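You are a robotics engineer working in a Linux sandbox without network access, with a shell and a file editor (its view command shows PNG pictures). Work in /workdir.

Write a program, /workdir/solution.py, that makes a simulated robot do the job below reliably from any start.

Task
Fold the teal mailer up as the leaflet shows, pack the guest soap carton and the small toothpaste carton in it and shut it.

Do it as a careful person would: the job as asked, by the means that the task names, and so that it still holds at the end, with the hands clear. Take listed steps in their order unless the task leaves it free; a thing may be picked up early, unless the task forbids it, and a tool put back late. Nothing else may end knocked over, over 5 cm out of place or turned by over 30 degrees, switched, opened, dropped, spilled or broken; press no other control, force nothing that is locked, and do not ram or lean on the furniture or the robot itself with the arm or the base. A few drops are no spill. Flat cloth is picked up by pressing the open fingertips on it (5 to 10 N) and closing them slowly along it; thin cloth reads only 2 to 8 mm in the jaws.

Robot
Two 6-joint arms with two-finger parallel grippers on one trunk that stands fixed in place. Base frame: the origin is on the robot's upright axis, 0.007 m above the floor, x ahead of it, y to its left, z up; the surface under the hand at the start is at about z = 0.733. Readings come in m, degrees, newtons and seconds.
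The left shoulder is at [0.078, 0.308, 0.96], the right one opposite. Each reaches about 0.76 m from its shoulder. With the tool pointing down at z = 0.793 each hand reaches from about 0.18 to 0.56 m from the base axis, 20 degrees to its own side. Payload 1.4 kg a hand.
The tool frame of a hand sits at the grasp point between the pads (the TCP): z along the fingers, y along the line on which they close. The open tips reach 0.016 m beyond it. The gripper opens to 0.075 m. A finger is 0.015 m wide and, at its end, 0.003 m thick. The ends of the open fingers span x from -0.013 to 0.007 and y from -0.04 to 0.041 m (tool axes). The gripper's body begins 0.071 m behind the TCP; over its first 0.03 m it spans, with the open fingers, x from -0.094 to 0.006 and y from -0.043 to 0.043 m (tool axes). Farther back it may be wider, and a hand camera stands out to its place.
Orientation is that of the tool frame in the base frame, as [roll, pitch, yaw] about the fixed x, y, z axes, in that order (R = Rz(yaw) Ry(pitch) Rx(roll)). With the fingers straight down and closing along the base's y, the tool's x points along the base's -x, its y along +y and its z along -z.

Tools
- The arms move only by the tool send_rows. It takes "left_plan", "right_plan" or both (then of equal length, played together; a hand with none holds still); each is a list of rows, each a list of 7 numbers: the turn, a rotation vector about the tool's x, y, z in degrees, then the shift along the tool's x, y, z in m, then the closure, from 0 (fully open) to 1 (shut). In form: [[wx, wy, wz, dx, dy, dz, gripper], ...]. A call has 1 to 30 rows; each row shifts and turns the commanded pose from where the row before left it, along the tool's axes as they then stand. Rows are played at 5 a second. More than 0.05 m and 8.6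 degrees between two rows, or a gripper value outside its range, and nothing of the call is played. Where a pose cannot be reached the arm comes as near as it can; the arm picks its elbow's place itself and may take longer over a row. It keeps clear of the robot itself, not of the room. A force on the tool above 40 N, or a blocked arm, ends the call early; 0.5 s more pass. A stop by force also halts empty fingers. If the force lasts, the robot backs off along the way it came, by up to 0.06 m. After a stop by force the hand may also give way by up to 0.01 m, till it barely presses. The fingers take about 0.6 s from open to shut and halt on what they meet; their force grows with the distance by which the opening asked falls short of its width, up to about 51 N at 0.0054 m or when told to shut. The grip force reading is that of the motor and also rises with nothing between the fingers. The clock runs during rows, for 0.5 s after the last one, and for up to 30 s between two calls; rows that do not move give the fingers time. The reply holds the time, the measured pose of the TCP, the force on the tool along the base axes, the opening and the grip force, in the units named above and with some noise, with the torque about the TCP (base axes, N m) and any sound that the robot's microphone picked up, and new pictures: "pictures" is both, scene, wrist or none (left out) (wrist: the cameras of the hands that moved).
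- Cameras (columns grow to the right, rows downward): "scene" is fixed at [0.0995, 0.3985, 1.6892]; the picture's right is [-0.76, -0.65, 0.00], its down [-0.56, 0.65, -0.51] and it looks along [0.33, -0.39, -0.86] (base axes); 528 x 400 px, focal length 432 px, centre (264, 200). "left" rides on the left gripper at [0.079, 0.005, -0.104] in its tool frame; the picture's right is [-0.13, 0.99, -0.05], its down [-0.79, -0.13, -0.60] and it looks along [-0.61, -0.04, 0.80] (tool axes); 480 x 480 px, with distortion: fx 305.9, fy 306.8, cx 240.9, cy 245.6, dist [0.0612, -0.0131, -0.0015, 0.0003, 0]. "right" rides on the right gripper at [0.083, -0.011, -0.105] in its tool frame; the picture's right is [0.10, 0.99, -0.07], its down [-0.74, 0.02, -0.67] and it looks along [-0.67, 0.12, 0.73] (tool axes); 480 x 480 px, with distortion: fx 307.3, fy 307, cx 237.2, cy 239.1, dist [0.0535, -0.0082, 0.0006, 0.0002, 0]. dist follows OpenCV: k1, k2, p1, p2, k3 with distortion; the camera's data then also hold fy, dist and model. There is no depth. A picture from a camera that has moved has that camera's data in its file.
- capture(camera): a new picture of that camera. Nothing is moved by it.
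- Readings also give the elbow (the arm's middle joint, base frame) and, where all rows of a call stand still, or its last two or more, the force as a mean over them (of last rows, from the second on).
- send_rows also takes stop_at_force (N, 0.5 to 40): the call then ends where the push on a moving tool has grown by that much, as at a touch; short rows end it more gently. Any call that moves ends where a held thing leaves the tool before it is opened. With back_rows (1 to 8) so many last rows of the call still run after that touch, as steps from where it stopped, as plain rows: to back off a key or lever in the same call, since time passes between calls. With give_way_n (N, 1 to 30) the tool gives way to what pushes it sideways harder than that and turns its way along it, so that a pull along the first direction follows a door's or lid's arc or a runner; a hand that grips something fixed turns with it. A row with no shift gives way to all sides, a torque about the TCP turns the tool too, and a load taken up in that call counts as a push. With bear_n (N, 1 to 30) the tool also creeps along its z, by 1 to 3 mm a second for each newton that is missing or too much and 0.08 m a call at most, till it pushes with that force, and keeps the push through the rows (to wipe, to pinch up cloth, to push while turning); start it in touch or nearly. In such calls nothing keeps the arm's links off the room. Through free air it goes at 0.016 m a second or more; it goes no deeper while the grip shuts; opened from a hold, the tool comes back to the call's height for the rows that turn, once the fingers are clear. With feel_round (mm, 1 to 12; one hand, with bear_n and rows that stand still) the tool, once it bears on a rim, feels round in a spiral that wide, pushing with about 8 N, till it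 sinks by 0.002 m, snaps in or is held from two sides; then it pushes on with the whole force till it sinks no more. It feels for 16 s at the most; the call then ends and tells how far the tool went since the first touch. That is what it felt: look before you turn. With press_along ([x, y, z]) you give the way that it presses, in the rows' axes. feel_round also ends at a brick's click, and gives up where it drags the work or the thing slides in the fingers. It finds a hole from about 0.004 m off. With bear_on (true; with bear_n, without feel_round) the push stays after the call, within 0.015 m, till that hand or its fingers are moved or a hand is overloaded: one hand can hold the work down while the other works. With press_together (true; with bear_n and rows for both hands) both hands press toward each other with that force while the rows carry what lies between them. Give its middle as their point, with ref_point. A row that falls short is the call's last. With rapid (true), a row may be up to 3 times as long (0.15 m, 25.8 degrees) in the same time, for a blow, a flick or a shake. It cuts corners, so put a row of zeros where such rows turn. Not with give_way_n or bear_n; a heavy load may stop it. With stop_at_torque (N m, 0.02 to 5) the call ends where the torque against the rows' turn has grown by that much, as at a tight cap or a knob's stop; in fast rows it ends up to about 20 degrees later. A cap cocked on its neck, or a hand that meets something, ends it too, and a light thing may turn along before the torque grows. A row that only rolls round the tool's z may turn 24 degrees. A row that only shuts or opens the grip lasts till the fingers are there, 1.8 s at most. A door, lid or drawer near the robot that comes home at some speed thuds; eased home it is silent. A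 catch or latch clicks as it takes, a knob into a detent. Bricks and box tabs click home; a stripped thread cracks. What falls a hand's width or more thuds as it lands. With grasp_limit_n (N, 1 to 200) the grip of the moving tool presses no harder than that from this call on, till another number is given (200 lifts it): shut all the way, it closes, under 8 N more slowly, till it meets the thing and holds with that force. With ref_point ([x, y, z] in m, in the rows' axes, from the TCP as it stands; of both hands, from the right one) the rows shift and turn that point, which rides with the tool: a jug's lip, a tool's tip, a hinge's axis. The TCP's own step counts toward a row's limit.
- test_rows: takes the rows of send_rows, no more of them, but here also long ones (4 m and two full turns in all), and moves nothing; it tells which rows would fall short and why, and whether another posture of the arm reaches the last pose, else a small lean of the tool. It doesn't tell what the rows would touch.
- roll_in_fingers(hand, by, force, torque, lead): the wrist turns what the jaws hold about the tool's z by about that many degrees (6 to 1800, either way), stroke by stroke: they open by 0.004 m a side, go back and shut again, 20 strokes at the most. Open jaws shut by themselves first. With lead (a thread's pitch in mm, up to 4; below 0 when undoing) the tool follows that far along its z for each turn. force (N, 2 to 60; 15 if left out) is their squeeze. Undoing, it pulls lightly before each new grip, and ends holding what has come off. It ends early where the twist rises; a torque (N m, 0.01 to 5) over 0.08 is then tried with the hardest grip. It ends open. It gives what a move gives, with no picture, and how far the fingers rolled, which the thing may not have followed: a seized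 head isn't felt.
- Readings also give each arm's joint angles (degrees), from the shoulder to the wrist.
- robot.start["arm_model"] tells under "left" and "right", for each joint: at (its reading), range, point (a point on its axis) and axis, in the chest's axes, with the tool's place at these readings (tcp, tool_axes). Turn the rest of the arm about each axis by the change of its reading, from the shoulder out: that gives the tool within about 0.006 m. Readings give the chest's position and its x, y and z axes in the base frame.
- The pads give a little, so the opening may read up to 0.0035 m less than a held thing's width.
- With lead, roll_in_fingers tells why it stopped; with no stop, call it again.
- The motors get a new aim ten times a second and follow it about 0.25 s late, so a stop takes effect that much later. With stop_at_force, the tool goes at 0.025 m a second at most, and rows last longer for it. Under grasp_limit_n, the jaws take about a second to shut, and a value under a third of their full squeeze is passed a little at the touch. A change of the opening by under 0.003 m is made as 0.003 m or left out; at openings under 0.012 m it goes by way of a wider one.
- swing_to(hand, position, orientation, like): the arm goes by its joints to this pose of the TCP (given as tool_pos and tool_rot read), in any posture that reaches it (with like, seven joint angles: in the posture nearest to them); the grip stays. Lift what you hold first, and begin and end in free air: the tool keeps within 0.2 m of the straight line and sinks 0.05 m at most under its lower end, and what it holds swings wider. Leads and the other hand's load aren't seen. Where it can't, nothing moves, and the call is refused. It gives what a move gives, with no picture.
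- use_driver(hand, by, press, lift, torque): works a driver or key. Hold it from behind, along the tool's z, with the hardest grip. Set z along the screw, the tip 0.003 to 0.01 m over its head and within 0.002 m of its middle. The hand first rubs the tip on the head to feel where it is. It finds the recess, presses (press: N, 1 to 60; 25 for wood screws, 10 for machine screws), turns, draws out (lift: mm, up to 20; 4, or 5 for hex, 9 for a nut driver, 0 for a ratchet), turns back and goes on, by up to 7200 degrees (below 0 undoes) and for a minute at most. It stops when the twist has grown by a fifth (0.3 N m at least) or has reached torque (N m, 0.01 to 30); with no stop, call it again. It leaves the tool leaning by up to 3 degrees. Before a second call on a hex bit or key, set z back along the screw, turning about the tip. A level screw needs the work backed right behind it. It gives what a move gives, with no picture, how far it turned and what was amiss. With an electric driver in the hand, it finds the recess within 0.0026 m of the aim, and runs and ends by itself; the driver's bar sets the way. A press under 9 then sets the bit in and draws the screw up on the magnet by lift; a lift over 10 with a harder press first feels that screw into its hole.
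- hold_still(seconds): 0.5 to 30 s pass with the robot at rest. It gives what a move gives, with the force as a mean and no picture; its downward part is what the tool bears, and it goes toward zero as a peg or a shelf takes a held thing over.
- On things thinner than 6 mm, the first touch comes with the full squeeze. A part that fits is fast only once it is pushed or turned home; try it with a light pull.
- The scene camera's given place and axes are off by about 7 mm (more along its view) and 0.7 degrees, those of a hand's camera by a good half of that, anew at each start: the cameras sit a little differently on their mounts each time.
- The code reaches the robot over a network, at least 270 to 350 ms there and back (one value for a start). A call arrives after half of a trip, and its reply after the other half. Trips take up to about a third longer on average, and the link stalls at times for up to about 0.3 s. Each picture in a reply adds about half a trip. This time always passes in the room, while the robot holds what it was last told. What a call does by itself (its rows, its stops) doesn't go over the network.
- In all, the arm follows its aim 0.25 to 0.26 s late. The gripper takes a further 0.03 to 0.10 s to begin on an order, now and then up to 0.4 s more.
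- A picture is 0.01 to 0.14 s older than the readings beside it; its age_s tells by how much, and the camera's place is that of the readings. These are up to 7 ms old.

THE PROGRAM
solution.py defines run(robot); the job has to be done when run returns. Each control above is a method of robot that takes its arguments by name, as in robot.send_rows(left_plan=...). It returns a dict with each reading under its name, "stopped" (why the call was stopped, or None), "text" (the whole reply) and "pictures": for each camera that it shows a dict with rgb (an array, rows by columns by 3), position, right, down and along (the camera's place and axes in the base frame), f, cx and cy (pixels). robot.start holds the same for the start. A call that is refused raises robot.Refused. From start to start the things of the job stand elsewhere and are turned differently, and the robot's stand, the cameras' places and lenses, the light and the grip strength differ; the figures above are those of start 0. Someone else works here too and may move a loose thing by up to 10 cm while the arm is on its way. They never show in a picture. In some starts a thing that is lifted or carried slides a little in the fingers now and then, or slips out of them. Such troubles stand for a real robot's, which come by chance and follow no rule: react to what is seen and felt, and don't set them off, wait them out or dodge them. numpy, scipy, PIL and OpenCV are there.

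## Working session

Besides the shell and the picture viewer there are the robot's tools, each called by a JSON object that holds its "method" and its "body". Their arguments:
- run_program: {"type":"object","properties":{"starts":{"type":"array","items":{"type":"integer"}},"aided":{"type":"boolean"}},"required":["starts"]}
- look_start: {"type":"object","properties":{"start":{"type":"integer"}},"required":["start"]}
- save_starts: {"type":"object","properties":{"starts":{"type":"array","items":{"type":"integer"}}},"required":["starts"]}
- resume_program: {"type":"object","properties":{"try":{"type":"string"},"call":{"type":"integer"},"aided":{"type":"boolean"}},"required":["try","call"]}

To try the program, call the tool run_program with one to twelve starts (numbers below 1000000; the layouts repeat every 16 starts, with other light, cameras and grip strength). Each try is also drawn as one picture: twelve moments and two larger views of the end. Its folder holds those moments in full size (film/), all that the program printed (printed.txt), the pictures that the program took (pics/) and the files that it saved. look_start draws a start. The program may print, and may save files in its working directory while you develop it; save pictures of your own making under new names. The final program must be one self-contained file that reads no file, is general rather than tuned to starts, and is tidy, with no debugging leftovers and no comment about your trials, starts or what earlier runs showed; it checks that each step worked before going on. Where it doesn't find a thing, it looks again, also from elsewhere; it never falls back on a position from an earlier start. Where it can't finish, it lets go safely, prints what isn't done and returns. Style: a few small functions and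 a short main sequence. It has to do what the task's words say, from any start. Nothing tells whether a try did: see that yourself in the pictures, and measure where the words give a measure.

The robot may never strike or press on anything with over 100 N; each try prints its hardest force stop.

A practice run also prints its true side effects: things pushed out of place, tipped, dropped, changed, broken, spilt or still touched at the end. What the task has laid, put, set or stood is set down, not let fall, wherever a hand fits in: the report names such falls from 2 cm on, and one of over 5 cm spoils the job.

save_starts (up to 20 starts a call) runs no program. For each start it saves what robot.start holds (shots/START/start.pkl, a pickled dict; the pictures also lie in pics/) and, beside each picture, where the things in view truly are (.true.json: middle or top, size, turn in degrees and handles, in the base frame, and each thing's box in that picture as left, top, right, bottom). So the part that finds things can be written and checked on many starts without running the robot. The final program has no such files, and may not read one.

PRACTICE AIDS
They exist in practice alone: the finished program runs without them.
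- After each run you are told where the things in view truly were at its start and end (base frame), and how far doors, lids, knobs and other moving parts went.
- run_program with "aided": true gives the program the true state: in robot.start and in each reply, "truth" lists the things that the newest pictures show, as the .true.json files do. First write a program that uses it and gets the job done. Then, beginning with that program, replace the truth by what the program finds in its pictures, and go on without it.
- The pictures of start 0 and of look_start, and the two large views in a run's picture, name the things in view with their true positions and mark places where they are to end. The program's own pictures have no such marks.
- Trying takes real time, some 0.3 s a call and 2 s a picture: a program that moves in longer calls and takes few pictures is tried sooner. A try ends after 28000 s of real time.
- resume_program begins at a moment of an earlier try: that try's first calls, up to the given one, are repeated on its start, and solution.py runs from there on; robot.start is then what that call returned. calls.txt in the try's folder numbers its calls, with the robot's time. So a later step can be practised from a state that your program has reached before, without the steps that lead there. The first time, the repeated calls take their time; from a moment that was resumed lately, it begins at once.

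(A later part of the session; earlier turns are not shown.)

```bash
cd /workdir && cat src/a_motion.py src/c_1base.py
```

```text
"""Fold the teal mailer, pack the soap and the toothpaste, and shut the lid.

Lengths are in mm and angles in degrees. A pose is a 4 x 4 matrix; a hand's pose is that of its fingertips.
The box frame sits in the middle of the mailer's floor: x to its right wall, y to its back wall, z up.
"""
import re
from collections import namedtuple
from contextlib import suppress
from itertools import product

import cv2
import numpy as np
from scipy.ndimage import map_coordinates
from scipy.optimize import least_squares
from scipy.spatial.transform import Rotation

HANDS = ('left', 'right')
CAMERAS = ('scene', *HANDS)
SIGN = {'left': -1, 'right': 1}


class Trouble(Exception):
    """A step could not be done."""


# ---------------------------------------------------------------- geometry

def unit(v):
    v = np.asarray(v, float)
    return v / np.maximum(np.linalg.norm(v, axis=-1, keepdims=True), 1e-9)


def flat_distance(points, spot):
    return np.linalg.norm((points - spot)[..., :2], axis=-1)


def cos(a):
    return np.cos(np.radians(a))


def sin(a):
    return np.sin(np.radians(a))


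def turn(rotvec):
    return cv2.Rodrigues(np.radians(np.asarray(rotvec, float)))[0]


def rotvec(rot):
    return Rotation.from_matrix(rot).as_rotvec(degrees=True)


def pose(pos=(0, 0, 0), rot=np.eye(3)):
    T = np.eye(4)
    T[:3, :3], T[:3, 3] = rot, pos
    return T


def inverse(T):
    return pose(-T[:3, 3] @ T[:3, :3], T[:3, :3].T)


def apply(T, points):
    return np.asarray(points, float) @ T[:3, :3].T + T[:3, 3]


def about(point, rot):
    return pose(point - rot @ point, rot)


def blend(A, B, t):
    return pose(A[:3, 3] + t * (B - A)[:3, 3], A[:3, :3] @ turn(t * rotvec(A[:3, :3].T @ B[:3, :3])))


def aim(heading, lean=0, roll=0):
    """Fingers down, then leaned to point toward the heading. With no roll the camera looks that way too."""
    return turn([0, 0, heading]) @ turn([0, 180 - lean, 0]) @ turn([0, 0, roll])


def lean_of(T):
    return np.degrees(np.arcsin(-T[2, 0]))


# ---------------------------------------------------------------- arm kinematics

UPPER_ARM, FOREARM, ELBOW_BEND, WRIST_LINK = 264, 252.24, 13.76, 74
WRIST_TO_TIP, TIP_TO_TCP = np.array([45, 0, 182.3]), pose([-1, 0, -16])
JOINT_LIMITS = np.array([[-140, -86, 24, -86, -86, -116], [140, 116, 173, 86, 86, 116]])
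JOINT_FRICTION = np.array([.5, 1.25, .8, .7, .8, .7])
JOINT_STIFFNESS = np.array([80, 80, 80, 10, 10, 10])
FULL_OPEN = 75
CAMERA, BODY_FRONT = (80, 0, -123), 195


def shoulder(hand):
    return np.array([60, -300 * SIGN[hand], 960])


def forward(hand, q):
    slopes = np.array([q[1], q[1] + q[2] - ELBOW_BEND, q[1] + q[2] + q[3]])
    links = np.array([UPPER_ARM, FOREARM, WRIST_LINK])
    out, up = 20 + links @ sin(slopes), links @ cos(slopes)
    rot = turn([0, 0, q[0]]) @ turn([0, slopes[2], 0]) @ turn([q[4], 0, 0]) @ turn([0, 0, q[5]])
    return pose(shoulder(hand) + [out * cos(q[0]), out * sin(q[0]), up] + rot @ WRIST_TO_TIP, rot)


def joints(hand, T):
    """The joint angles for a pose, and how many degrees are left to the nearest limit."""
    wrist = T[:3, 3] - T[:3, :3] @ WRIST_TO_TIP - shoulder(hand)
    yaw = np.arctan2(wrist[1], wrist[0])
    M = turn([0, 0, -np.degrees(yaw)]) @ T[:3, :3]
    pitch = np.arctan2(M[0, 2], M[2, 2]) % (2 * np.pi)
    out, up = np.hypot(*wrist[:2]) - 20 - WRIST_LINK * np.sin(pitch), wrist[2] - WRIST_LINK * np.cos(pitch)
    span = np.hypot(out, up)
    bend = np.arccos(np.clip((span ** 2 - UPPER_ARM ** 2 - FOREARM ** 2) / (2 * UPPER_ARM * FOREARM), -1, 1))
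    lift = np.arctan2(out, up) - np.arctan2(FOREARM * np.sin(bend), UPPER_ARM + FOREARM * np.cos(bend))
    elbow = bend + np.radians(ELBOW_BEND)
    q = np.degrees([yaw, lift, elbow, pitch - lift - elbow, -np.arcsin(np.clip(M[1, 2], -1, 1)),
                    np.arctan2(M[1, 0], M[1, 1])])
    return q, min(*(q - JOINT_LIMITS[0]), *(JOINT_LIMITS[1] - q))


def levers(hand, q):
    """How far the tips go for each joint's turn, in m a radian."""
    return np.array([(forward(hand, q + d) - forward(hand, q - d))[:3, 3] for d in np.eye(6)]) / np.radians(2000)


Stop = namedtuple('Stop', 'pose force gap speed', defaults=(np.zeros(3), None, None))


class Arms:
    """Both arms: paths of the fingertips, with the joints' offsets and friction made up for."""

    def __init__(self, robot):
        self.robot, self.reply, self.clicks = robot, robot.start, 0
        self.offset = {h: np.zeros(6) for h in HANDS}
        self.command = {h: self.reading(h) for h in HANDS}
        self.goal = dict(self.command)
        self.gap = {h: FULL_OPEN for h in HANDS}
        self.lead = {h: np.zeros(6) for h in HANDS}
        self.force = {h: np.zeros(3) for h in HANDS}

    def reading(self, hand):
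        rot = Rotation.from_euler('xyz', self.reply[hand + '_tool_rot'], degrees=True).as_matrix()
        return pose(np.array(self.reply[hand + '_tool_pos']) * 1000, rot) @ inverse(TIP_TO_TCP)

    def where(self, hand):
        return forward(hand, joints(hand, self.reading(hand))[0] + self.offset[hand])

    def width(self, hand):
        return self.reply[hand + '_gripper_width'] * 1000

    def now(self, hand):
        return Stop(self.goal[hand], self.force[hand], self.gap[hand])

    def correct(self, hand, offset):
        self.goal[hand] = forward(hand, joints(hand, self.goal[hand])[0] + offset - self.offset[hand])
        self.offset[hand] = offset

    def swing(self, hand, T):
        """Set the command outright to a pose given as the motors read it."""
        tcp = T @ TIP_TO_TCP
        angles = Rotation.from_matrix(tcp[:3, :3]).as_euler('xyz', degrees=True)
        self.reply = self.robot.swing_to(hand=hand, position=(tcp[:3, 3] / 1000).tolist(), orientation=angles.tolist())
        self.begin_at(hand, T)

    def begin_at(self, hand, T):
        self.command[hand], self.lead[hand], self.force[hand] = T, np.zeros(6), np.zeros(3)
        self.goal[hand] = forward(hand, joints(hand, T)[0] + self.offset[hand])

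    def within_reach(self, hand, T):
        """The pose, turned a little about the fingertips if it would take a joint past its limit."""
        q, (low, high) = joints(hand, T)[0], JOINT_LIMITS + self.offset[hand]
        if np.allclose(forward(hand, q.clip(low, high)), T, atol=1e-3):
            return T

        def miss(angles):
            error = inverse(T) @ forward(hand, angles)
            return np.r_[4 * error[:3, 3], rotvec(error[:3, :3])]

        nearest = least_squares(miss, q.clip(low, high), bounds=(low, high), ftol=1e-3)
        if np.linalg.norm(nearest.fun) > 15:
            raise Trouble(f'a place is out of the {hand} hand\'s reach')
        return forward(hand, nearest.x)

    def step(self, hand, stop):
        """The TCP's step that takes the hand on to a stop: each joint's command leads by its friction and its load."""
        q, room = joints(hand, stop.pose)
        self.lead[hand] = np.clip(self.lead[hand] + (q - joints(hand, self.goal[hand])[0]) / .1, -1, 1)
        load = np.degrees(levers(hand, q) @ stop.force / JOINT_STIFFNESS) if stop.force.any() else 0
        command = forward(hand, q - self.offset[hand] + self.lead[hand] * JOINT_FRICTION + load)
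        step = inverse(self.command[hand] @ TIP_TO_TCP) @ command @ TIP_TO_TCP
        self.goal[hand], self.command[hand], self.force[hand], self.gap[hand] = stop.pose, command, stop.force, stop.gap
        return step

    def send(self, moments, **options):
        """Play the first of some moments, each with a stop for every hand that moves. Returns those left to play."""
        plans, ends = {h + '_plan': [] for h in moments[0]}, []
        for moment in moments[:24]:
            steps = {h: self.step(h, stop) for h, stop in moment.items()}
            n = int(max(max(np.linalg.norm(rotvec(T[:3, :3])) / 8, np.linalg.norm(T[:3, 3]) / 48) for T in steps.values())) + 1
            for hand, T in steps.items():
                spin, closure = rotvec(T[:3, :3]) / n, 1 - self.gap[hand] / FULL_OPEN
                plans[hand + '_plan'] += [np.r_[spin, T[:3, 3] @ turn(spin * k) / n / 1000, closure].round(7).tolist() for k in range(n)]
            ends.append(len(plans[hand + '_plan']))
        self.reply = self.robot.send_rows(pictures='none', **plans, **options)
        self.clicks += self.reply['text'].count('click')
        stopped = self.reply['stopped'] or ''
        if not stopped and 'short' not in self.reply['text']:
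            return moments[24:]
        idle = {hand: self.now(hand) for hand in HANDS}
        for hand in HANDS:
            self.begin_at(hand, self.reading(hand))
        if 'left the tool' not in stopped:
            raise Trouble(f'a move ended early: {stopped}')
        played = np.searchsorted(ends, int(re.search(r'row (\d+)', stopped)[1]))
        return [idle | moment for moment in moments[played:]]

    def move(self, paths, speed=100, rest=1, **options):
        """Lead the hands through their lists of stops together, at so many mm a second."""
        moments = [{h: self.now(h) for h in paths}]
        for i in range(max(map(len, paths.values()))):
            legs = {h: (moments[-1][h], path[min(i, len(path) - 1)]) for h, path in paths.items()}
            n = max(max(np.linalg.norm((b.pose - a.pose)[:3, 3]) * 5 / (b.speed or speed),
                        np.linalg.norm(rotvec(a.pose[:3, :3].T @ b.pose[:3, :3])) / 4 + np.linalg.norm(b.force - a.force) / 3, 1)
                    for a, b in legs.values())
            for t in np.linspace(0, 1, int(np.ceil(n)) + 1)[1:]:
                moments.append({h: Stop(self.within_reach(h, blend(a.pose, b.pose, t)), a.force + t * (b.force - a.force),
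                                        a.gap if b.gap is None else a.gap + t * (b.gap - a.gap)) for h, (a, b) in legs.items()})
        moments = moments[1:] + moments[-1:] * rest
        while moments:
            moments = self.send(moments, **options)

    def squeeze(self, hand, force):
        self.move({hand: [Stop(self.goal[hand], gap=0)]}, rest=6, grasp_limit_n=force)


# ---------------------------------------------------------------- the job

OTHER = {'left': 'right', 'right': 'left'}
SIDE = {'left': '-', 'right': '+'}
UP = np.array([0, 0, 1.])
BENCH = turn([0, 0, -90])
BLANK_MIDDLE = np.array([0, 50, 0])
BLANK_AHEAD, TRAY_AHEAD, SHOULDER_PLATE, WALL_LINE = 406, 425, 170, -22
GENTLE_GRIP = 8

# Where the hands first look at the blank from: out to the side, ahead, height, heading, lean and roll.
SURVEY = [(190, -50, 160, 20, 0, 0), (170, 0, 90, 70, 20, 0), (150, -20, 70, 90, 30, 80)]

# Where the left hand looks over the bench from (the right one mirrors it): x, y, heading, lean and sideways tilt.
LOOKOUTS = [(430, 170, 90, -15, -20), (280, 170, 45, 15, 0), (280, 320, 45, 15, 0), (380, 400, 45, 30, 0), (280, 400, 45, 0, 20)]

# The way of the jaws at a side wall: x and z of the inner fingertip, the hand's lean and the gap.
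ROLL_OVER = [(65, 113, 33, 0), (53, 100, 20, 36), (47, 85, 10, 68), (44, 67, 6, 68), (44, 49, 2, 63),
             (49, 32, 0, 52), (59, 22, 0, 39), (68, 20, 0, 28)]


def blade(hand, lean, tilt=0):
    """Pointing across from the hand's own side, one finger over the other, the camera toward the robot."""
    return turn([tilt, 0, 0]) @ aim(90 + 90 * SIGN[hand], lean, 90 * SIGN[hand])


def fork(hand, lean, tilt=0):
    """Pointing across from the hand's own side, the fingers side by side, the camera under the hand."""
    return turn([tilt, 0, 0]) @ aim(90 + 90 * SIGN[hand], lean)


def arc(radius, angle):
    return radius * np.array([cos(angle), 0, sin(angle)])


class Job:
    def __init__(self, robot):
        self.arms = Arms(robot)
        self.eyes = Tracker(self.arms)
        self.ahead, self.bare, self.laden, self.cartons = None, None, None, {}

    @property
    def frame(self):
        """The box frame, turned by quarters so that x points to the robot's right."""
        return self.eyes.box @ pose(rot=turn([0, 0, -90 * round(self.eyes.x[5] / 90 + 1)]))

    def at(self, point, rot, force=(0, 0, 0), gap=None, speed=None):
        frame = self.frame
        return Stop(frame @ pose(point, rot), frame[:3, :3] @ force, gap, speed)

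    def press(self, point, rot, force):
        return [self.at(point + 25 * UP, rot, gap=0), self.at(point - 2 * UP, rot, speed=40), self.at(point, rot, -force * UP)]

    def stand_back(self, *hands):
        self.arms.move({h: [Stop(pose([325, -390 * SIGN[h], 930], aim(0)))] for h in hands}, speed=200, rest=2)

    def see(self, *cameras):
        """Look; where the mailer is not as expected, search for it."""
        if not (self.eyes.look(*cameras) or self.eyes.look(*CAMERAS)):
            self.eyes.search(130, 45, *CAMERAS)
            if not self.eyes.look(*CAMERAS):
                raise Trouble('the mailer is not to be seen as it should be')

    def watch(self, *hands):
        """Bring hands to where their cameras have the whole mailer in view."""
        middle = pose([max(self.eyes.x[0], 380), 0, self.eyes.x[2]], BENCH)
        self.arms.move({h: [Stop(middle @ pose([190 * SIGN[h], -60, 120], aim(90 + 55 * SIGN[h], 35)), gap=60)] for h in hands},
                       speed=150, rest=2)
        self.eyes.loosen(6, 3, 3)

    def view(self):
        self.watch(*HANDS)
        self.see(*CAMERAS)

    def require(self, low, high, *names):
        """Check that the last pictures showed these panels folded to between two angles."""
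        for name in names:
            found, due = self.eyes.support(self.eyes.views, self.eyes.x, name)
            if found < .3 * due - 2 or not low < self.eyes.angle(name) < high:
                raise Trouble(f'the {name} panel has not stayed folded')

    def survey(self):
        for hand in HANDS:
            self.arms.swing(hand, self.arms.reading(hand))
        self.stand_back(*HANDS)
        self.eyes.search(360, 180, 'scene')
        middle = pose(np.clip(self.eyes.x[:3], [380, -70, 0], [420, 70, 1000]), BENCH)
        for i, (out, ahead, height, heading, lean, roll) in enumerate(SURVEY):
            self.arms.move({h: [Stop(middle @ pose([out * s, ahead, height], aim(90 + heading * s, lean, roll * s)))]
                            for h, s in SIGN.items()}, speed=150, rest=2)
            if i == 0:
                self.eyes.search(300, 180, *CAMERAS)
            self.eyes.look(*CAMERAS)
        self.see(*CAMERAS)
        self.ahead = np.clip(apply(self.eyes.box, BLANK_MIDDLE)[0] - 20, 345, 410)

    def fold(self, hand, name, keys, force, limit=8):
        """Push a panel round its crease, as hard as it takes, and tell whether the finger got there.

        A key holds the crease's angle, the spot of the blank that is pushed, and the hand's turn.
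        """
        arms, eyes, crease = self.arms, self.eyes, PANELS[name]
        angles, poses = [key[0] for key in keys], [pose(*key[1:]) for key in keys]
        angle = angles[0]
        for _ in range(30):
            target = min(angle + 17, angles[-1])
            index, share = divmod(np.interp(target, angles, range(len(keys))) * .9999, 1)
            tips = blend(poses[int(index)], poses[int(index) + 1], share)
            eyes.expect(name, target, 5)
            panel = eyes.panel(name)
            goal = pose(apply(panel, tips[:3, 3]), (self.frame @ tips)[:3, :3])
            arms.move({hand: [Stop(goal, force * panel[:3, 2])]}, speed=60, rest=0)
            behind = (goal - arms.where(hand))[:3, 3] @ panel[:3, 2]
            angle = target - np.degrees(behind / np.linalg.norm(np.cross(tips[:3, 3] - crease.hinge, crease.axis)))
            force = max(force + .08 * behind, 0)
            if angle > angles[-1] - 5 or force > limit:
                break
        eyes.expect(name, angle, 5)
        return angle > angles[-1] - 20 and np.linalg.norm((goal - arms.where(hand))[:3, 3]) < 20
```

```bash
cd /workdir && cat src/c_2cartons.py src/c_3walls.py
```

```text
    # ------------------------------------------------------------ the cartons

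    def scan(self):
        """Look over both ends of the bench for the cartons and for bare table."""
        maps = []
        for x, y, heading, lean, tilt in LOOKOUTS:
            self.arms.move({h: [Stop(pose([x, -y * s, 980], turn([-tilt * s, 0, 0]) @ aim(-heading * s, lean)), gap=0)]
                            for h, s in SIGN.items()}, speed=200, rest=2)
            maps += [TableMap(self.eyes, hand) for hand in HANDS]
        self.stand_back(*HANDS)
        maps += [TableMap(self.eyes, hand) for hand in HANDS]
        self.bare = bench_top(maps, self.eyes.x[:3])
        self.cartons = {carton: find_carton(maps, carton) for carton in (SOAP, TOOTHPASTE)}

    def grip_for(self, hand, spot):
        """The most upright grip across a carton that the arm reaches, and a pose near it that has the carton in view."""
        grips = []
        for heading, lean, tilt in product((0, 180), (0, 15, 30, 40), (0, 10, -10, 20, -20)):
            grip = spot @ pose(7 * UP, turn([tilt, 0, 0]) @ aim(heading, lean))
            camera = inverse(spot) @ pose(70 * UP) @ grip @ self.eyes.mount[hand]
            ray = camera[:3, :3] @ [0, -.33, 1]
            watch = pose(70 * UP + (ray[0] / ray[2] * (camera[2, 3] - 19) - camera[0, 3]) * spot[:3, 0]) @ grip
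            room = min(joints(hand, T)[1] for T in (grip, watch))
            if room > 2 and apply(watch, CAMERA)[0] > BODY_FRONT:
                grips.append((lean + 2 * abs(tilt) + abs(joints(hand, grip)[0][5]) / 8, grip, watch))
        if not grips:
            raise Trouble('a carton is out of reach')
        return min(grips, key=lambda found: found[0])[1:]

    def pick(self, carton):
        """Take a carton in the jaws of the nearer hand, and tell which that is."""
        arms = self.arms
        for _ in range(8):
            if self.cartons[carton] is None:
                self.scan()
                continue
            spot = self.cartons[carton]
            hand = HANDS[int(spot[1, 3] < 0)]
            watch = self.grip_for(hand, spot)[1]
            arms.move({hand: [Stop(watch, gap=FULL_OPEN)]}, speed=150, rest=3)
            seen = self.cartons[carton] = find_carton([TableMap(self.eyes, hand)], carton)
            if seen is None or np.linalg.norm((seen - spot)[:3, 3]) > 15 or abs(seen[:3, 0] @ spot[:3, 1]) > sin(16):
                continue
            grip = self.grip_for(hand, seen)[0]
            arms.move({hand: [Stop(pose(30 * UP) @ grip), Stop(grip, speed=60)]}, rest=2)
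            arms.squeeze(hand, GENTLE_GRIP)
            if self.holds(hand, carton):
                self.laden = hand
                return hand
            arms.move({hand: [Stop(grip, gap=FULL_OPEN)]}, rest=3, grasp_limit_n=200)
            arms.move({hand: [Stop(pose(50 * UP) @ grip)]})
        raise Trouble(f'the {carton.name} cannot be picked up')

    def holds(self, hand, carton):
        return 14 < self.arms.width(hand) < carton.width + 9

    def set_down(self, hand, carton, path, play):
        """Carry a carton along a path and let it go at the end. Tells whether it was still in the jaws."""
        arms = self.arms
        for T in path:
            arms.move({hand: [Stop(T)]}, speed=40 if T is path[-1] else 100)
            held = self.holds(hand, carton)
            if not held:
                break
        arms.move({hand: [Stop(T, gap=min(arms.width(hand) + play, FULL_OPEN))]}, rest=3, grasp_limit_n=200)
        self.cartons[carton], self.laden = None, None
        arms.move({hand: [Stop(path[-2])]}, speed=60, rest=2)
        return held

    def in_the_way(self, points):
        """Where a carton would be hit by the blank or by the hands."""
        x, y = points[..., 0], points[..., 1]
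        return (np.hypot(x - self.ahead, y) < 310) | (abs(y) < 405) & (x < 555)

    def make_room(self):
        """Set the cartons aside where they lie in the way."""
        self.scan()
        for carton in 3 * (SOAP, TOOTHPASTE):
            if self.cartons[carton] is not None and not self.in_the_way(self.cartons[carton][:3, 3]):
                continue
            hand = self.pick(carton)
            grip, level = self.arms.goal[hand], self.cartons[carton][2, 3]
            allowed = ~self.in_the_way(GRID) & (flat_distance(GRID, shoulder(hand)) < 520)
            spot = free_spot(self.bare, allowed, [self.ahead + 60, -400 * SIGN[hand], level])
            end = pose(spot + 6 * UP, BENCH @ fork(hand, lean_of(grip)))
            halfway = pose((grip + end)[:3, 3] / 2 + 15 * UP, aim(0, lean_of(grip)))
            halfway[0, 3] = min(halfway[0, 3], 500)
            if self.set_down(hand, carton, [pose(14 * UP) @ grip, halfway, pose(15 * UP) @ end, end], 30):
                self.cartons[carton] = pose(spot, BENCH)
                self.bare &= flat_distance(GRID, spot) > 60
            self.arms.move({hand: [Stop(pose(50 * UP) @ end)]})
            self.stand_back(hand)

    def lies_inside(self, hand, y):
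        """Whether a hand above the mailer sees a carton along a line of its floor."""
        view = self.eyes.shoot(hand)
        points = apply(self.frame, np.mgrid[-75:76:5, y - 20:y + 21:5, 20:21].reshape(3, -1).T)
        seen = self.eyes.unhidden(view, points) & (first_hit(self.eyes.poses, view.camera[:3, 3], points, -1) > 1)
        seen &= view.shows(view.pixels(points))
        return sample(view.teal, view.pixels(points[seen])).sum() < .8 * seen.sum()

    def pack(self, carton):
        """Lay the soap along the back wall, or the toothpaste along the front wall."""
        arms = self.arms
        for _ in range(4):
            self.stand_back(*HANDS)
            hand = self.pick(carton)
            grip, s = arms.goal[hand], SIGN[hand]
            lean = lean_of(grip)
            y, tilt = (51 - arms.width(hand) / 2, 22) if carton is SOAP else (-22, 3)
            self.watch(OTHER[hand])
            arms.move({hand: [Stop(pose(14 * UP) @ grip), self.at([320 * s, 0, 22], aim(90 + 30 * s, lean)),
                              self.at([200 * s, -15, 26], fork(hand, lean, 12))]}, rest=2)
            self.see(*CAMERAS)
            low = 9 + sin(tilt) * carton.width / 2
            path = [self.frame @ pose([x, y - 1.6 * tilt, low + 75], fork(hand, lean, max(tilt, 12))) for x in (180 * s, 0)]
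            self.set_down(hand, carton, [*path, self.frame @ pose([0, y, low], fork(hand, lean, tilt))], 7)
            packed = self.lies_inside(hand, y)
            arms.move({hand: [Stop(path[0])]}, speed=150)
            if packed:
                return
        raise Trouble(f'the {carton.name} keeps slipping out')

    # ------------------------------------------------------------ the front and back walls

    def drag(self, spots, target, angle):
        """Press on the flat blank at spots round its middle, and slide that to the target while it turns."""
        arms, eyes, middle = self.arms, self.eyes, apply(self.eyes.box, BLANK_MIDDLE)

        def stop(hand, t, height, force=0, speed=None):
            point, ahead = (middle + u * (target - middle) + turn([0, 0, (u - .6) * angle]) @ spots[hand] for u in (t, t + .01))
            rot = BENCH @ blade(hand, 20, max(point[0] - 470, 0) / 5)
            return Stop(pose(point + height * UP, rot), force * (unit(ahead - point) / 2 - UP), 0, speed)

        arms.move({h: [stop(h, 0, 60), stop(h, 0, 15), stop(h, 0, -1, 0, 40),
                       *(stop(h, t, -1, 6, 60) for t in np.linspace(0, 1.2, 6)), stop(h, 1.2, -1), stop(h, 1.2, 90)]
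                   for h in spots}, speed=150, rest=2)
        eyes.x[:3] = target - turn([0, 0, angle]) @ (middle - eyes.x[:3])
        eyes.x[5] += angle
        eyes.search(120, 44, *CAMERAS)
        self.see(*CAMERAS)

    def lay_out(self):
        """Bring the blank before the robot, its front toward the right hand and its lid toward the left."""
        eyes = self.eyes
        for slack in range(10):
            middle, angle = apply(eyes.box, BLANK_MIDDLE), -eyes.x[5]
            way = [self.ahead if abs(angle) > 50 else BLANK_AHEAD, 10, middle[2]] - middle
            under_robot = apply(eyes.box, [-225, -50, 0])[0] < SHOULDER_PLATE - slack
            if np.linalg.norm(way) > 90:
                nearer = HANDS[int(middle[1] < 0)]
                self.stand_back(OTHER[nearer])
                self.drag({nearer: np.zeros(3)}, middle + way, 0)
            elif np.linalg.norm(way) > 20 + slack or abs(angle) > 12 or under_robot:
                self.drag({h: [0, -105 * SIGN[h], 0] for h in HANDS}, middle + way + 5 * unit(way), np.clip(1.2 * angle, -58, 58))
            else:
                return
        raise Trouble('the blank does not slide into place')

    def finger(self, hand, point, lean=50, force=0, speed=None):
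        """Shut jaws on the line along which the walls are pushed."""
        return self.at(np.add(point, [0, WALL_LINE, 0]), blade(hand, lean), -force * UP, 0, speed)

    def lift_front(self):
        """Slide a finger under the raised front edge and lift the floor by it. Tells whether it has come along."""
        arms, eyes, hinge = self.arms, self.eyes, np.array([-56.6, 0, 0])
        arms.move({'right': [self.finger('right', [150, 0, 75], speed=100), self.finger('right', [135, 0, 1]),
                             self.finger('right', [113, 0, 1])]}, speed=50)
        edge = (inverse(self.frame) @ arms.where('right'))[0, 3] - hinge[0]
        path = (8, edge - 5), (20, edge - 5), (35, 161), (50, 153), (60, 150)
        arms.move({'right': [self.finger('right', hinge + arc(radius, angle)) for angle, radius in path]}, speed=50, rest=6)
        lifted = eyes.guess(eyes.box @ about(PANELS['back'].hinge, turn([-55, 0, 0])), {'back': 55})
        return eyes.choose([eyes.poses, lifted], *CAMERAS) == 1

    def pry(self):
        """Hold the back wall down, lift the front edge by friction and get a finger under it. Tells whether it is."""
        arms, eyes, hinge = self.arms, self.eyes, np.array([-56.6, 0, 0])

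        def pad(point, lean, force=(0, 0, 0), speed=None):
            rot = blade('right', lean)
            return self.at(point + 20 * rot[:, 1] + [0, WALL_LINE, 0], rot, force, 40, speed)

        arms.move({'left': self.press([-72, WALL_LINE, 0], blade('left', 35), 14), 'right': [pad([126, 0, 25], 10)]})
        eyes.loosen(3, 1)
        self.see('right', 'scene')
        arms.move({'right': [pad([124, 0, -4], 10, speed=20), pad([118, 0, -4], 10, arc(-4, 0), 15),
                             *(pad(hinge + arc(172, a), 10 - a / 2, arc(-4, a) + UP * min(a / 16, .5), 6 if a < 5 else 35)
                               for a in (1, 4, 10, 18, 26, 34, 42))]}, rest=5)
        arms.move({'right': [pad([125, 0, 150], 0)]}, speed=60)
        under = self.lift_front() or self.lift_front()
        arms.move({'right': [self.finger('right', hinge + arc(160, 30)), self.finger('right', [100, 0, 22])]})
        arms.move({'left': [self.finger('left', spot, 35) for spot in ([-72, 0, 0], [-72, 0, 45], [-18, 0, 50])]})
        return under

    def fold_walls(self):
        """Push the front wall and then the back wall far over, so that they spring back to upright."""
        arms, eyes, hinge = self.arms, self.eyes, np.array([-56.6, -WALL_LINE, 0])
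        for _ in range(4):
            self.lay_out()
            if self.pry():
                break
            self.view()
        else:
            raise Trouble('the blank cannot be lifted off the table')
        arms.move({'left': self.press([-18, WALL_LINE, 0], blade('left', 35), 18)}, speed=40)
        rot = blade('right', 50)
        self.fold('right', 'front', [(20, [WALL_LINE, -105, 0], rot), (140, [WALL_LINE, -103, 0], rot)], 2.5)
        arms.move({'right': [self.finger('right', [22, 0, 16], 51, 6), self.finger('right', [26, 0, 5], 53, 10)]}, speed=40)
        arms.move({'left': [self.finger('left', [-18, 0, 0], 35), self.finger('left', [-18, 0, 60], 25),
                            *(self.finger('left', hinge + [x, 0, z], lean) for x, z, lean in ((-93, 150, 25), (-253, 150, 30), (-253, 40, 45))),
                            *(self.finger('left', hinge + arc(r, 180 - a), 45) for a, r in ((12, 222), (35, 215), (55, 190), (75, 130), (80, 56)))]},
                  speed=150)
        rot = blade('left', 45)
        self.fold('left', 'back', [(80, [0, 110, 0], rot), (148, [0, 108, 0], rot)], 2.5)
        arms.robot.hold_still(seconds=2)
        arms.move({'left': [self.finger('left', hinge + [x, 0, 60]) for x in (-3, -73)]}, speed=60)
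        arms.move({'right': [self.finger('right', spot) for spot in ([26, 0, 8], [40, 0, 45], [130, 0, 60])]}, speed=60, rest=5)
        eyes.expect('front', 86, 6)
        eyes.expect('back', 80, 6)
        for name in NAMES:
            if 'ear' in name or name in ('lid', 'flap'):
                eyes.expect(name, *((-5, 6) if 'ear' in name else (0, 2)))
        eyes.loosen(5, 1)
        self.view()
        self.require(65, 105, 'front', 'back')

    def carry(self, hand, ahead, heading):
        """Take the mailer by its front wall and slide it to the middle of the bench, turned to the heading."""
        arms, eyes = self.arms, self.eyes

        def stop(box, height, gap):
            return Stop(box @ pose([35 * SIGN[hand], -57, height], aim(90, 0, 90)), gap=gap)

        arms.move({hand: [stop(eyes.box, 100, 50)]}, speed=150, rest=2)
        self.see(hand)
        start = eyes.box
        eyes.x[[0, 1, 5]] = ahead, 0, heading
        arms.move({hand: [stop(start, 38, 50)]})
        arms.squeeze(hand, 15)
        arms.move({hand: [stop(blend(start, eyes.box, t), 38, 0) for t in (.25, .5, .75, 1)]}, speed=60)
        arms.move({hand: [stop(eyes.box, 38, 30)]}, rest=2)
        arms.move({hand: [stop(eyes.box, 100, 30)]}, grasp_limit_n=200)
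        eyes.loosen(3, 3)
        self.view()

    def centre(self):
        """Bring the mailer to face the robot from the middle of the bench, unless it does."""
        for _ in range(4):
            if flat_distance(self.eyes.x[:2], [TRAY_AHEAD, 0]) < 30 and abs(self.eyes.x[5] + 90) < 10:
                return
            self.carry('left', TRAY_AHEAD, -90)
        raise Trouble('the mailer does not slide into place')

    def face_robot(self):
        self.carry('right', self.ahead + 10, -62)
        self.centre()
```

```bash
cd /workdir && cat src/c_4ears.py src/c_5sides.py src/c_6lid.py src/c_7main.py
```

```text
    # ------------------------------------------------------------ the ears

    def at_front(self, hand, height, gap, force=0):
        """A hand astride the front wall."""
        return self.at([42 * SIGN[hand], -56.6 - gap / 8, height], fork(hand, 25), -force * UP, gap)

    def hold_front(self, hand):
        self.arms.move({hand: [self.at_front(hand, 100, 50)]}, speed=150, rest=2)
        self.see(hand)
        self.arms.move({hand: [self.at_front(hand, 20, 50), self.at_front(hand, 20, 0)]}, rest=6, grasp_limit_n=30)
        self.arms.move({hand: [self.at_front(hand, 19, 0, 10)]})

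    def let_go(self, hand):
        """Open the jaws round a wall and draw them up off it."""
        T = self.arms.goal[hand]
        self.arms.move({hand: [Stop(T), Stop(pose(2 * UP) @ T, gap=36)]}, rest=2, grasp_limit_n=200)
        self.arms.move({hand: [Stop(pose(40 * UP) @ T @ pose(-40 * UP))]})

    def get_behind(self, hand, name, spot, rot):
        """Bring the shut jaws round an ear's outer edge to a spot on its back."""
        panel = inverse(self.frame) @ self.eyes.panel(name)
        self.arms.move({hand: [self.at(apply(panel, spot + [out * SIGN[hand], 0, -behind]) + height * UP, rot, gap=0)
                               for out, behind, height in ((35, 0, 50), (28, 18, 8), (0, 14, 0))]}, speed=120)

    def break_ear(self, hand, name, spot, rot):
        """Push a back ear over its crease's first stiffness with the finger's edge, then turn the hand clear of the wing."""
        edge_on = blade(hand, 55, 20)
        self.get_behind(hand, name, spot, edge_on)
        self.eyes.expect('back', 72, 3)
        self.fold(hand, name, [(self.eyes.angle(name), spot, edge_on), (60, spot, edge_on)], 1)
        self.eyes.expect(name, 15, 5)
        back = apply(inverse(self.frame) @ self.eyes.panel(name), spot)
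        self.arms.move({hand: [self.at(back, edge_on), self.at(back, rot)]})

    def fold_ear(self, hand, wall):
        """Push an ear in, far enough for it to spring back to a right angle. Tells whether it has."""
        arms, eyes, s, name = self.arms, self.eyes, SIGN[hand], f'{wall} ear{SIDE[hand]}'
        way, first, last, heading = {'back': (1, fork(hand, 50, 22), fork(hand, 50, 15), 20),
                                     'front': (-1, fork(hand, 42, 22), fork(hand, 45), 90)}[wall]
        start, end, slope = np.array([132 * s, 77 * way, -4]), np.array([128 * s, 90 * way, -4]), eyes.angle(wall)
        (self.break_ear if wall == 'back' else self.get_behind)(hand, name, start, first)
        folded = self.fold(hand, name, [(eyes.angle(name), start, first), (65, start, first), (100, end, last), (160, end, last)], 1)
        arms.robot.hold_still(seconds=2)
        arms.move({hand: [self.at([70 * s, 10 * way, 45], last), self.at([130 * s, 0, 75], last),
                          self.at([(145 - 25 * way) * s, -15, 88], aim(90 + heading * s, 30), gap=60)]}, rest=2)
        eyes.expect(wall, slope, 5)
        eyes.gauge(name, (0, 15, 30, 45, 88)[:4 + folded])
        eyes.loosen(2, 2, 4)
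        eyes.look(*HANDS)
        return eyes.angle(name) > 58

    def fold_ears(self):
        for hand in 'right', 'left':
            self.hold_front(OTHER[hand])
            self.eyes.loosen(3, 2, 3)
            self.see(hand)
            for wall in 'back', 'front':
                if not any(self.fold_ear(hand, wall) for _ in range(3)):
                    raise Trouble(f'the {hand} {wall} ear does not stay folded')
            if hand == 'right':
                self.let_go('left')
                self.arms.move({'left': [self.at([-170, 0, 90], fork('left', 30), gap=60)]})

    # ------------------------------------------------------------ the side walls

    def at_side(self, hand, gap, back=90, away=0, tip=0, force=0):
        """A hand astride its side's back ear, with the back wall at an angle and the mailer tipped to that side."""
        s = SIGN[hand]
        box = self.eyes.box @ about(PANELS['outer' + SIDE[hand]].hinge, turn([0, tip * s, 0]))
        ear = about(PANELS['back'].hinge, turn([back - 90, 0, 0])) @ pose([89.7 * s, 20, 24], blade(hand, 0, 33))
        return Stop(box @ ear @ pose(-away * UP), -force * UP, gap)

    def hold_side(self, hand):
        """Take hold of the back ear, and set the back wall upright by it."""
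        arms, eyes = self.arms, self.eyes
        arms.move({hand: [self.at_side(hand, 50, max(eyes.angle('back'), 80), 75)]}, speed=150, rest=2)
        eyes.loosen(3, 1.5, 3)
        self.see(*HANDS)
        back = eyes.angle('back')
        arms.move({hand: [self.at_side(hand, 50, back, 40), self.at_side(hand, 50, back), self.at_side(hand, 0, back)]},
                  speed=60, rest=5)
        arms.move({hand: [self.at_side(hand, 0, back + t * (90 - back), force=10 * t) for t in (.25, .5, .75, 1)]}, speed=40)
        eyes.expect('back', 87, 4)
        eyes.expect('back ear' + SIDE[hand], 90, 0)

    def raise_side(self, hand):
        """While the other hand tips the mailer, get a finger under the side wall, and stand it up."""
        arms, s, holder = self.arms, SIGN[hand], OTHER[hand]

        def finger(x, z, speed=None):
            return self.at([x * s, -5, z], blade(hand, 50), gap=0, speed=speed)

        def hold(tip, force):
            return self.at_side(holder, 0, back, tip=tip, force=force)

        arms.move({hand: [finger(200, 110), finger(255, 50)]}, speed=150, rest=2)
        self.eyes.loosen(3, 1.5, 2)
        self.see(hand)
        back = 90 + np.clip(87 - self.eyes.angle('back'), 0, 12 if hand == 'right' else 0)
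        self.eyes.expect('back', 88, 2)
        arms.move({holder: [hold(0, 10), hold(0, 2), hold(7, 2)]}, rest=2)
        arms.move({hand: [finger(240, 2, 60), finger(212, 2, 50)]})
        arms.move({holder: [hold(0, 10)], hand: [finger(206, 22)]}, speed=30)
        self.fold(hand, 'outer' + SIDE[hand], [(0, [206 * s, -5, 20], blade(hand, 50)),
                                               (88, [208 * s, 2, 19], blade(hand, 45, 26))], .7)

    def at_roll(self, hand, x, z, lean, gap, force=1):
        """Jaws across the side wall, by the place of the inner finger."""
        s, rot = SIGN[hand], blade(hand, lean, 33)
        return self.at([x * s, 5, z] - rot[:, 1] * s * gap / 2, rot, -force * UP, gap)

    def seat_tabs(self, hand):
        """Squeeze the side wall flat; then, with the lightest grip, draw its inner layer down till both tabs click."""
        arms = self.arms
        for _ in range(5):
            arms.move({hand: [self.at_roll(hand, 88, 18, 0, 0)]}, rest=4)
            for force in 3, 7, 11, 15, 19:
                arms.move({hand: [self.at_roll(hand, 88, 13, 0, 0, force)]}, rest=4, grasp_limit_n=2)
                if arms.clicks >= 2:
                    return
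            arms.move({hand: [self.at_roll(hand, 88, 16, 0, 0), self.at_roll(hand, 78, 20, 0, 18)]}, rest=3, grasp_limit_n=200)
        raise Trouble(f'the tabs of the {hand} wall do not go into their slots')

    def fold_side(self, hand):
        """Stand the side wall up and roll it over the ears with one finger, the other backing it."""
        self.hold_side(OTHER[hand])
        self.let_go(hand)
        self.arms.clicks = 0
        self.raise_side(hand)
        for spot in ROLL_OVER:
            self.arms.move({hand: [self.at_roll(hand, *spot)]}, speed=20)
        self.seat_tabs(hand)
        for name, angle in ('outer', 90), ('top', 81), ('inner', 99), ('front ear', 90), ('back ear', 90):
            self.eyes.expect(name + SIDE[hand], angle, 0)
        self.let_go(hand)
        self.eyes.loosen(4, 2, 1)
        self.eyes.look(hand)

    def fold_sides(self):
        for hand in 'right', 'left':
            self.fold_side(hand)
        self.let_go('right')
        self.view()

    # ------------------------------------------------------------ the lid

    def at_lid(self, hand, out, ahead, gap):
        """A hand that points across at the upright lid, its jaws' middle so far ahead of it."""
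        lid = self.eyes.panel('lid') @ pose([0, 170, 0], turn([-90, 0, 0]))
        return Stop(lid @ pose([out * SIGN[hand], -ahead, 0], fork(hand, 72)), gap=gap)

    def hold_lid(self, hand):
        self.arms.move({hand: [self.at_lid(hand, 165, 60, 60), self.at_lid(hand, 165, 0, 60)]}, speed=150, rest=2)
        self.arms.move({hand: [self.at_lid(hand, 66, 0, 60), self.at_lid(hand, 66, 0, 0)]}, rest=5)

    def at_flap(self, angle):
        """A frame on the flap's crease: like the box's, but for the flap's turn."""
        return self.eyes.panel('lid') @ pose(PANELS['flap'].hinge, turn([angle - 90, 0, 0]))

    def break_flap(self, hand):
        """Take the flap in the jaws and roll it over the crease's first stiffness."""
        def stop(angle, out, gap):
            return Stop(self.at_flap(angle) @ pose([out * SIGN[hand], 0, 26], fork(hand, 80)), gap=gap)

        self.arms.move({hand: [self.at([170 * SIGN[hand], -10, 190], fork(hand, 60), gap=50), stop(0, 130, 50)]}, speed=150)
        self.arms.move({hand: [stop(0, 52, 50), stop(0, 52, 0)]}, rest=5)
        self.arms.move({hand: [stop(angle, 52, 0) for angle in (18, 36, 54, 72)]}, rest=5)
        self.arms.move({hand: [stop(58, 52, 0), stop(42, 52, 0), stop(42, 52, 30), stop(42, 105, 30)]})

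    def fold_flap(self, hand):
        """Push the flap down with one finger, and squeeze it on the lid; it springs back to a right angle."""
        def stop(angle, radius, gap, force=0, out=10):
            flap, lid = self.at_flap(angle), self.at_flap(0)[:3, :3]
            middle = apply(flap, [out * SIGN[hand], 3, radius]) + lid[:, 1] * gap / 2
            return Stop(pose(middle, lid @ fork(hand, 50 - angle / 12)), -force * self.at_flap(angle - 15)[:3, 1], gap)

        self.arms.move({hand: [stop(25, 58, 62, out=95), stop(25, 46, 62)]})
        self.arms.move({hand: [stop(45, 41, 62, 1), stop(65, 41, 62, 3), stop(85, 41, 62, 3), stop(105, 41, 62, 3),
                               stop(122, 41, 54, 2), stop(133, 41, 42, 2)]}, speed=30, rest=8)
        self.arms.move({hand: [stop(100, 43, 62), stop(60, 50, 62), stop(45, 55, 62, out=150)]}, speed=60)
        self.eyes.expect('flap', 76, 5)

    def fold_wing(self, hand):
        """Push the wing round with one finger, and squeeze it flat on the lid; it springs back to over a right angle."""
        path = (160, 0, 0), (160, -25, 0), (122, -20, 0), (121, 8, 0), (110, 24, 4), (94, 20, 36), (78, 4, 70), (64, 2, 62), (54, 2, 40)
        for spot in path:
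            self.arms.move({hand: [self.at_lid(hand, *spot)]}, speed=50)
        self.arms.move({hand: [self.at_lid(hand, 50, 2, 0)]}, rest=12)
        self.eyes.expect('wing' + SIDE[hand], 175, 3)

    def break_lid(self):
        """Roll the lid forward with both hands, which hold the wings; then let the wings go."""
        for angle in 15, 30, 45, 58, 45, 31:
            self.eyes.expect('lid', angle, 5)
            self.arms.move({h: [self.at_lid(h, 50, 2, 0)] for h in HANDS}, rest=12 * (angle > 50))
        self.arms.move({h: [self.at_lid(h, 52, 8, 44), self.at_lid(h, 70, 12, 60), self.at_lid(h, 120, 12, 60)] for h in HANDS}, speed=50)
        for side in '+-':
            self.eyes.expect('wing' + side, 102, 5)

    def tuck(self):
        """Lower the lid with one finger of the open jaws, while the other leads the flap in behind the front wall."""
        arms, eyes = self.arms, self.eyes

        def stop(lid, flap, radius, force, away=0):
            eyes.expect('lid', lid, 4)
            front = apply(inverse(self.frame) @ self.at_flap(flap), [5, 2, radius])
            span = apply(inverse(self.frame) @ eyes.panel('lid'), [5, 182, -2]) - front
            rot = fork('right', 46 - lid / 6, max(np.degrees(np.arctan(span[2] / span[1])), -8))
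            gap = min(np.linalg.norm(span), FULL_OPEN)
            return self.at(front - rot[:, 1] * gap / 2 + away * UP, rot, force, gap)

        hold = self.press([-86, -25, 64], blade('left', 58, 20), 14)
        lid, flap = eyes.angle('lid'), eyes.angle('flap')
        arms.move({'left': hold, 'right': [self.at([130, -10, 185], fork('right', 40), gap=72), stop(lid, flap, 45, 0 * UP, 25)]})
        for key in ((lid, flap, 45, [0, 0, -1]), (30, 84, 45, [0, 2, -2]), (37, 99, 45, [0, 2, -2]), (45, 114, 45, [0, 2, -2]), (55, 114, 45, [0, 1.5, -2]),
                    (64, 113, 40, [0, 1.5, -3]), (71, 108, 30, [0, 1, -4]), (77, 70, 24, [0, 0, -4])):
            arms.move({'right': [stop(*key)]}, speed=30, rest=2)
        arms.move({'left': [hold[1], hold[0], self.at([-190, -60, 120], aim(35, 35), gap=60)]})
        arms.move({'right': [stop(83, 30, 20, -4 * UP)]}, speed=30, rest=10)
        arms.move({'right': [stop(82, 5, 26, 0 * UP), stop(82, 5, 26, 0 * UP, 50)]}, speed=40)

    def press_lid(self):
        spot, rot = np.array([0, -35, 66]), blade('right', 30)
        self.arms.move({'right': [self.at(spot + 60 * UP, rot, gap=0), *self.press(spot, rot, 10)]}, speed=60, rest=25)
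        self.arms.move({'right': [self.at(spot, rot), self.at(spot + 45 * UP, rot)]}, speed=30)

    def fold_lid(self):
        self.view()
        self.centre()
        self.hold_lid('left')
        self.break_flap('right')
        self.fold_flap('right')
        self.fold_wing('right')
        self.arms.move({'left': [self.at_lid('left', 66, 0, 40), self.at_lid('left', 160, 0, 40)]})
        self.fold_wing('left')
        self.break_lid()
        self.view()
        self.require(45, 105, 'flap')
        self.require(75, 135, 'wing+', 'wing-')

    def shut_lid(self):
        eyes = self.eyes
        for _ in range(4):
            if eyes.angle('lid') < 70:
                self.tuck()
            self.press_lid()
            self.watch(*HANDS)
            eyes.expect('flap', 90, 0)
            eyes.gauge('lid', (25, 40, 55, 70, 89))
            if eyes.angle('lid') < 60:
                eyes.gauge('flap', (50, 65, 80, 95))
            self.see(*CAMERAS)
            if eyes.angle('lid') > 86:
                return
        raise Trouble('the lid does not stay shut')

    def give_up(self, hand):
        """Set down what a hand carries, let go and draw it back."""
        arms, T = self.arms, self.arms.goal[hand]
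        if hand == self.laden:
            with suppress(Trouble):
                arms.move({hand: [Stop(pose((self.eyes.x[2] + 8 - T[2, 3]) * UP) @ T)]}, stop_at_force=10)
        T = arms.goal[hand]
        arms.move({hand: [Stop(T, gap=min(arms.width(hand) + 25, FULL_OPEN))]}, rest=3, grasp_limit_n=200)
        arms.move({hand: [Stop(pose(20 * UP) @ T @ pose(-70 * UP))]})


STEPS = (
    ('find the mailer', Job.survey),
    ('make room', Job.make_room),
    ('fold the front and back walls up', Job.fold_walls),
    ('turn the mailer to the robot', Job.face_robot),
    ('fold the ears in', Job.fold_ears),
    ('roll the side walls over', Job.fold_sides),
    ('pack the soap', lambda job: job.pack(SOAP)),
    ('pack the toothpaste', lambda job: job.pack(TOOTHPASTE)),
    ('fold the flap and the wings', Job.fold_lid),
    ('shut the lid', Job.shut_lid),
)


def run(robot):
    job = Job(robot)
    for done, (_, step) in enumerate(STEPS):
        try:
            step(job)
        except (Trouble, robot.Refused) as trouble:
            print(f'Stopped, as {trouble}. Not done:', '; '.join(name for name, _ in STEPS[done:]))
            for hand in HANDS:
                with suppress(Trouble, robot.Refused):
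                    job.give_up(hand)
            return
    print('The mailer is folded, packed and shut.')
```

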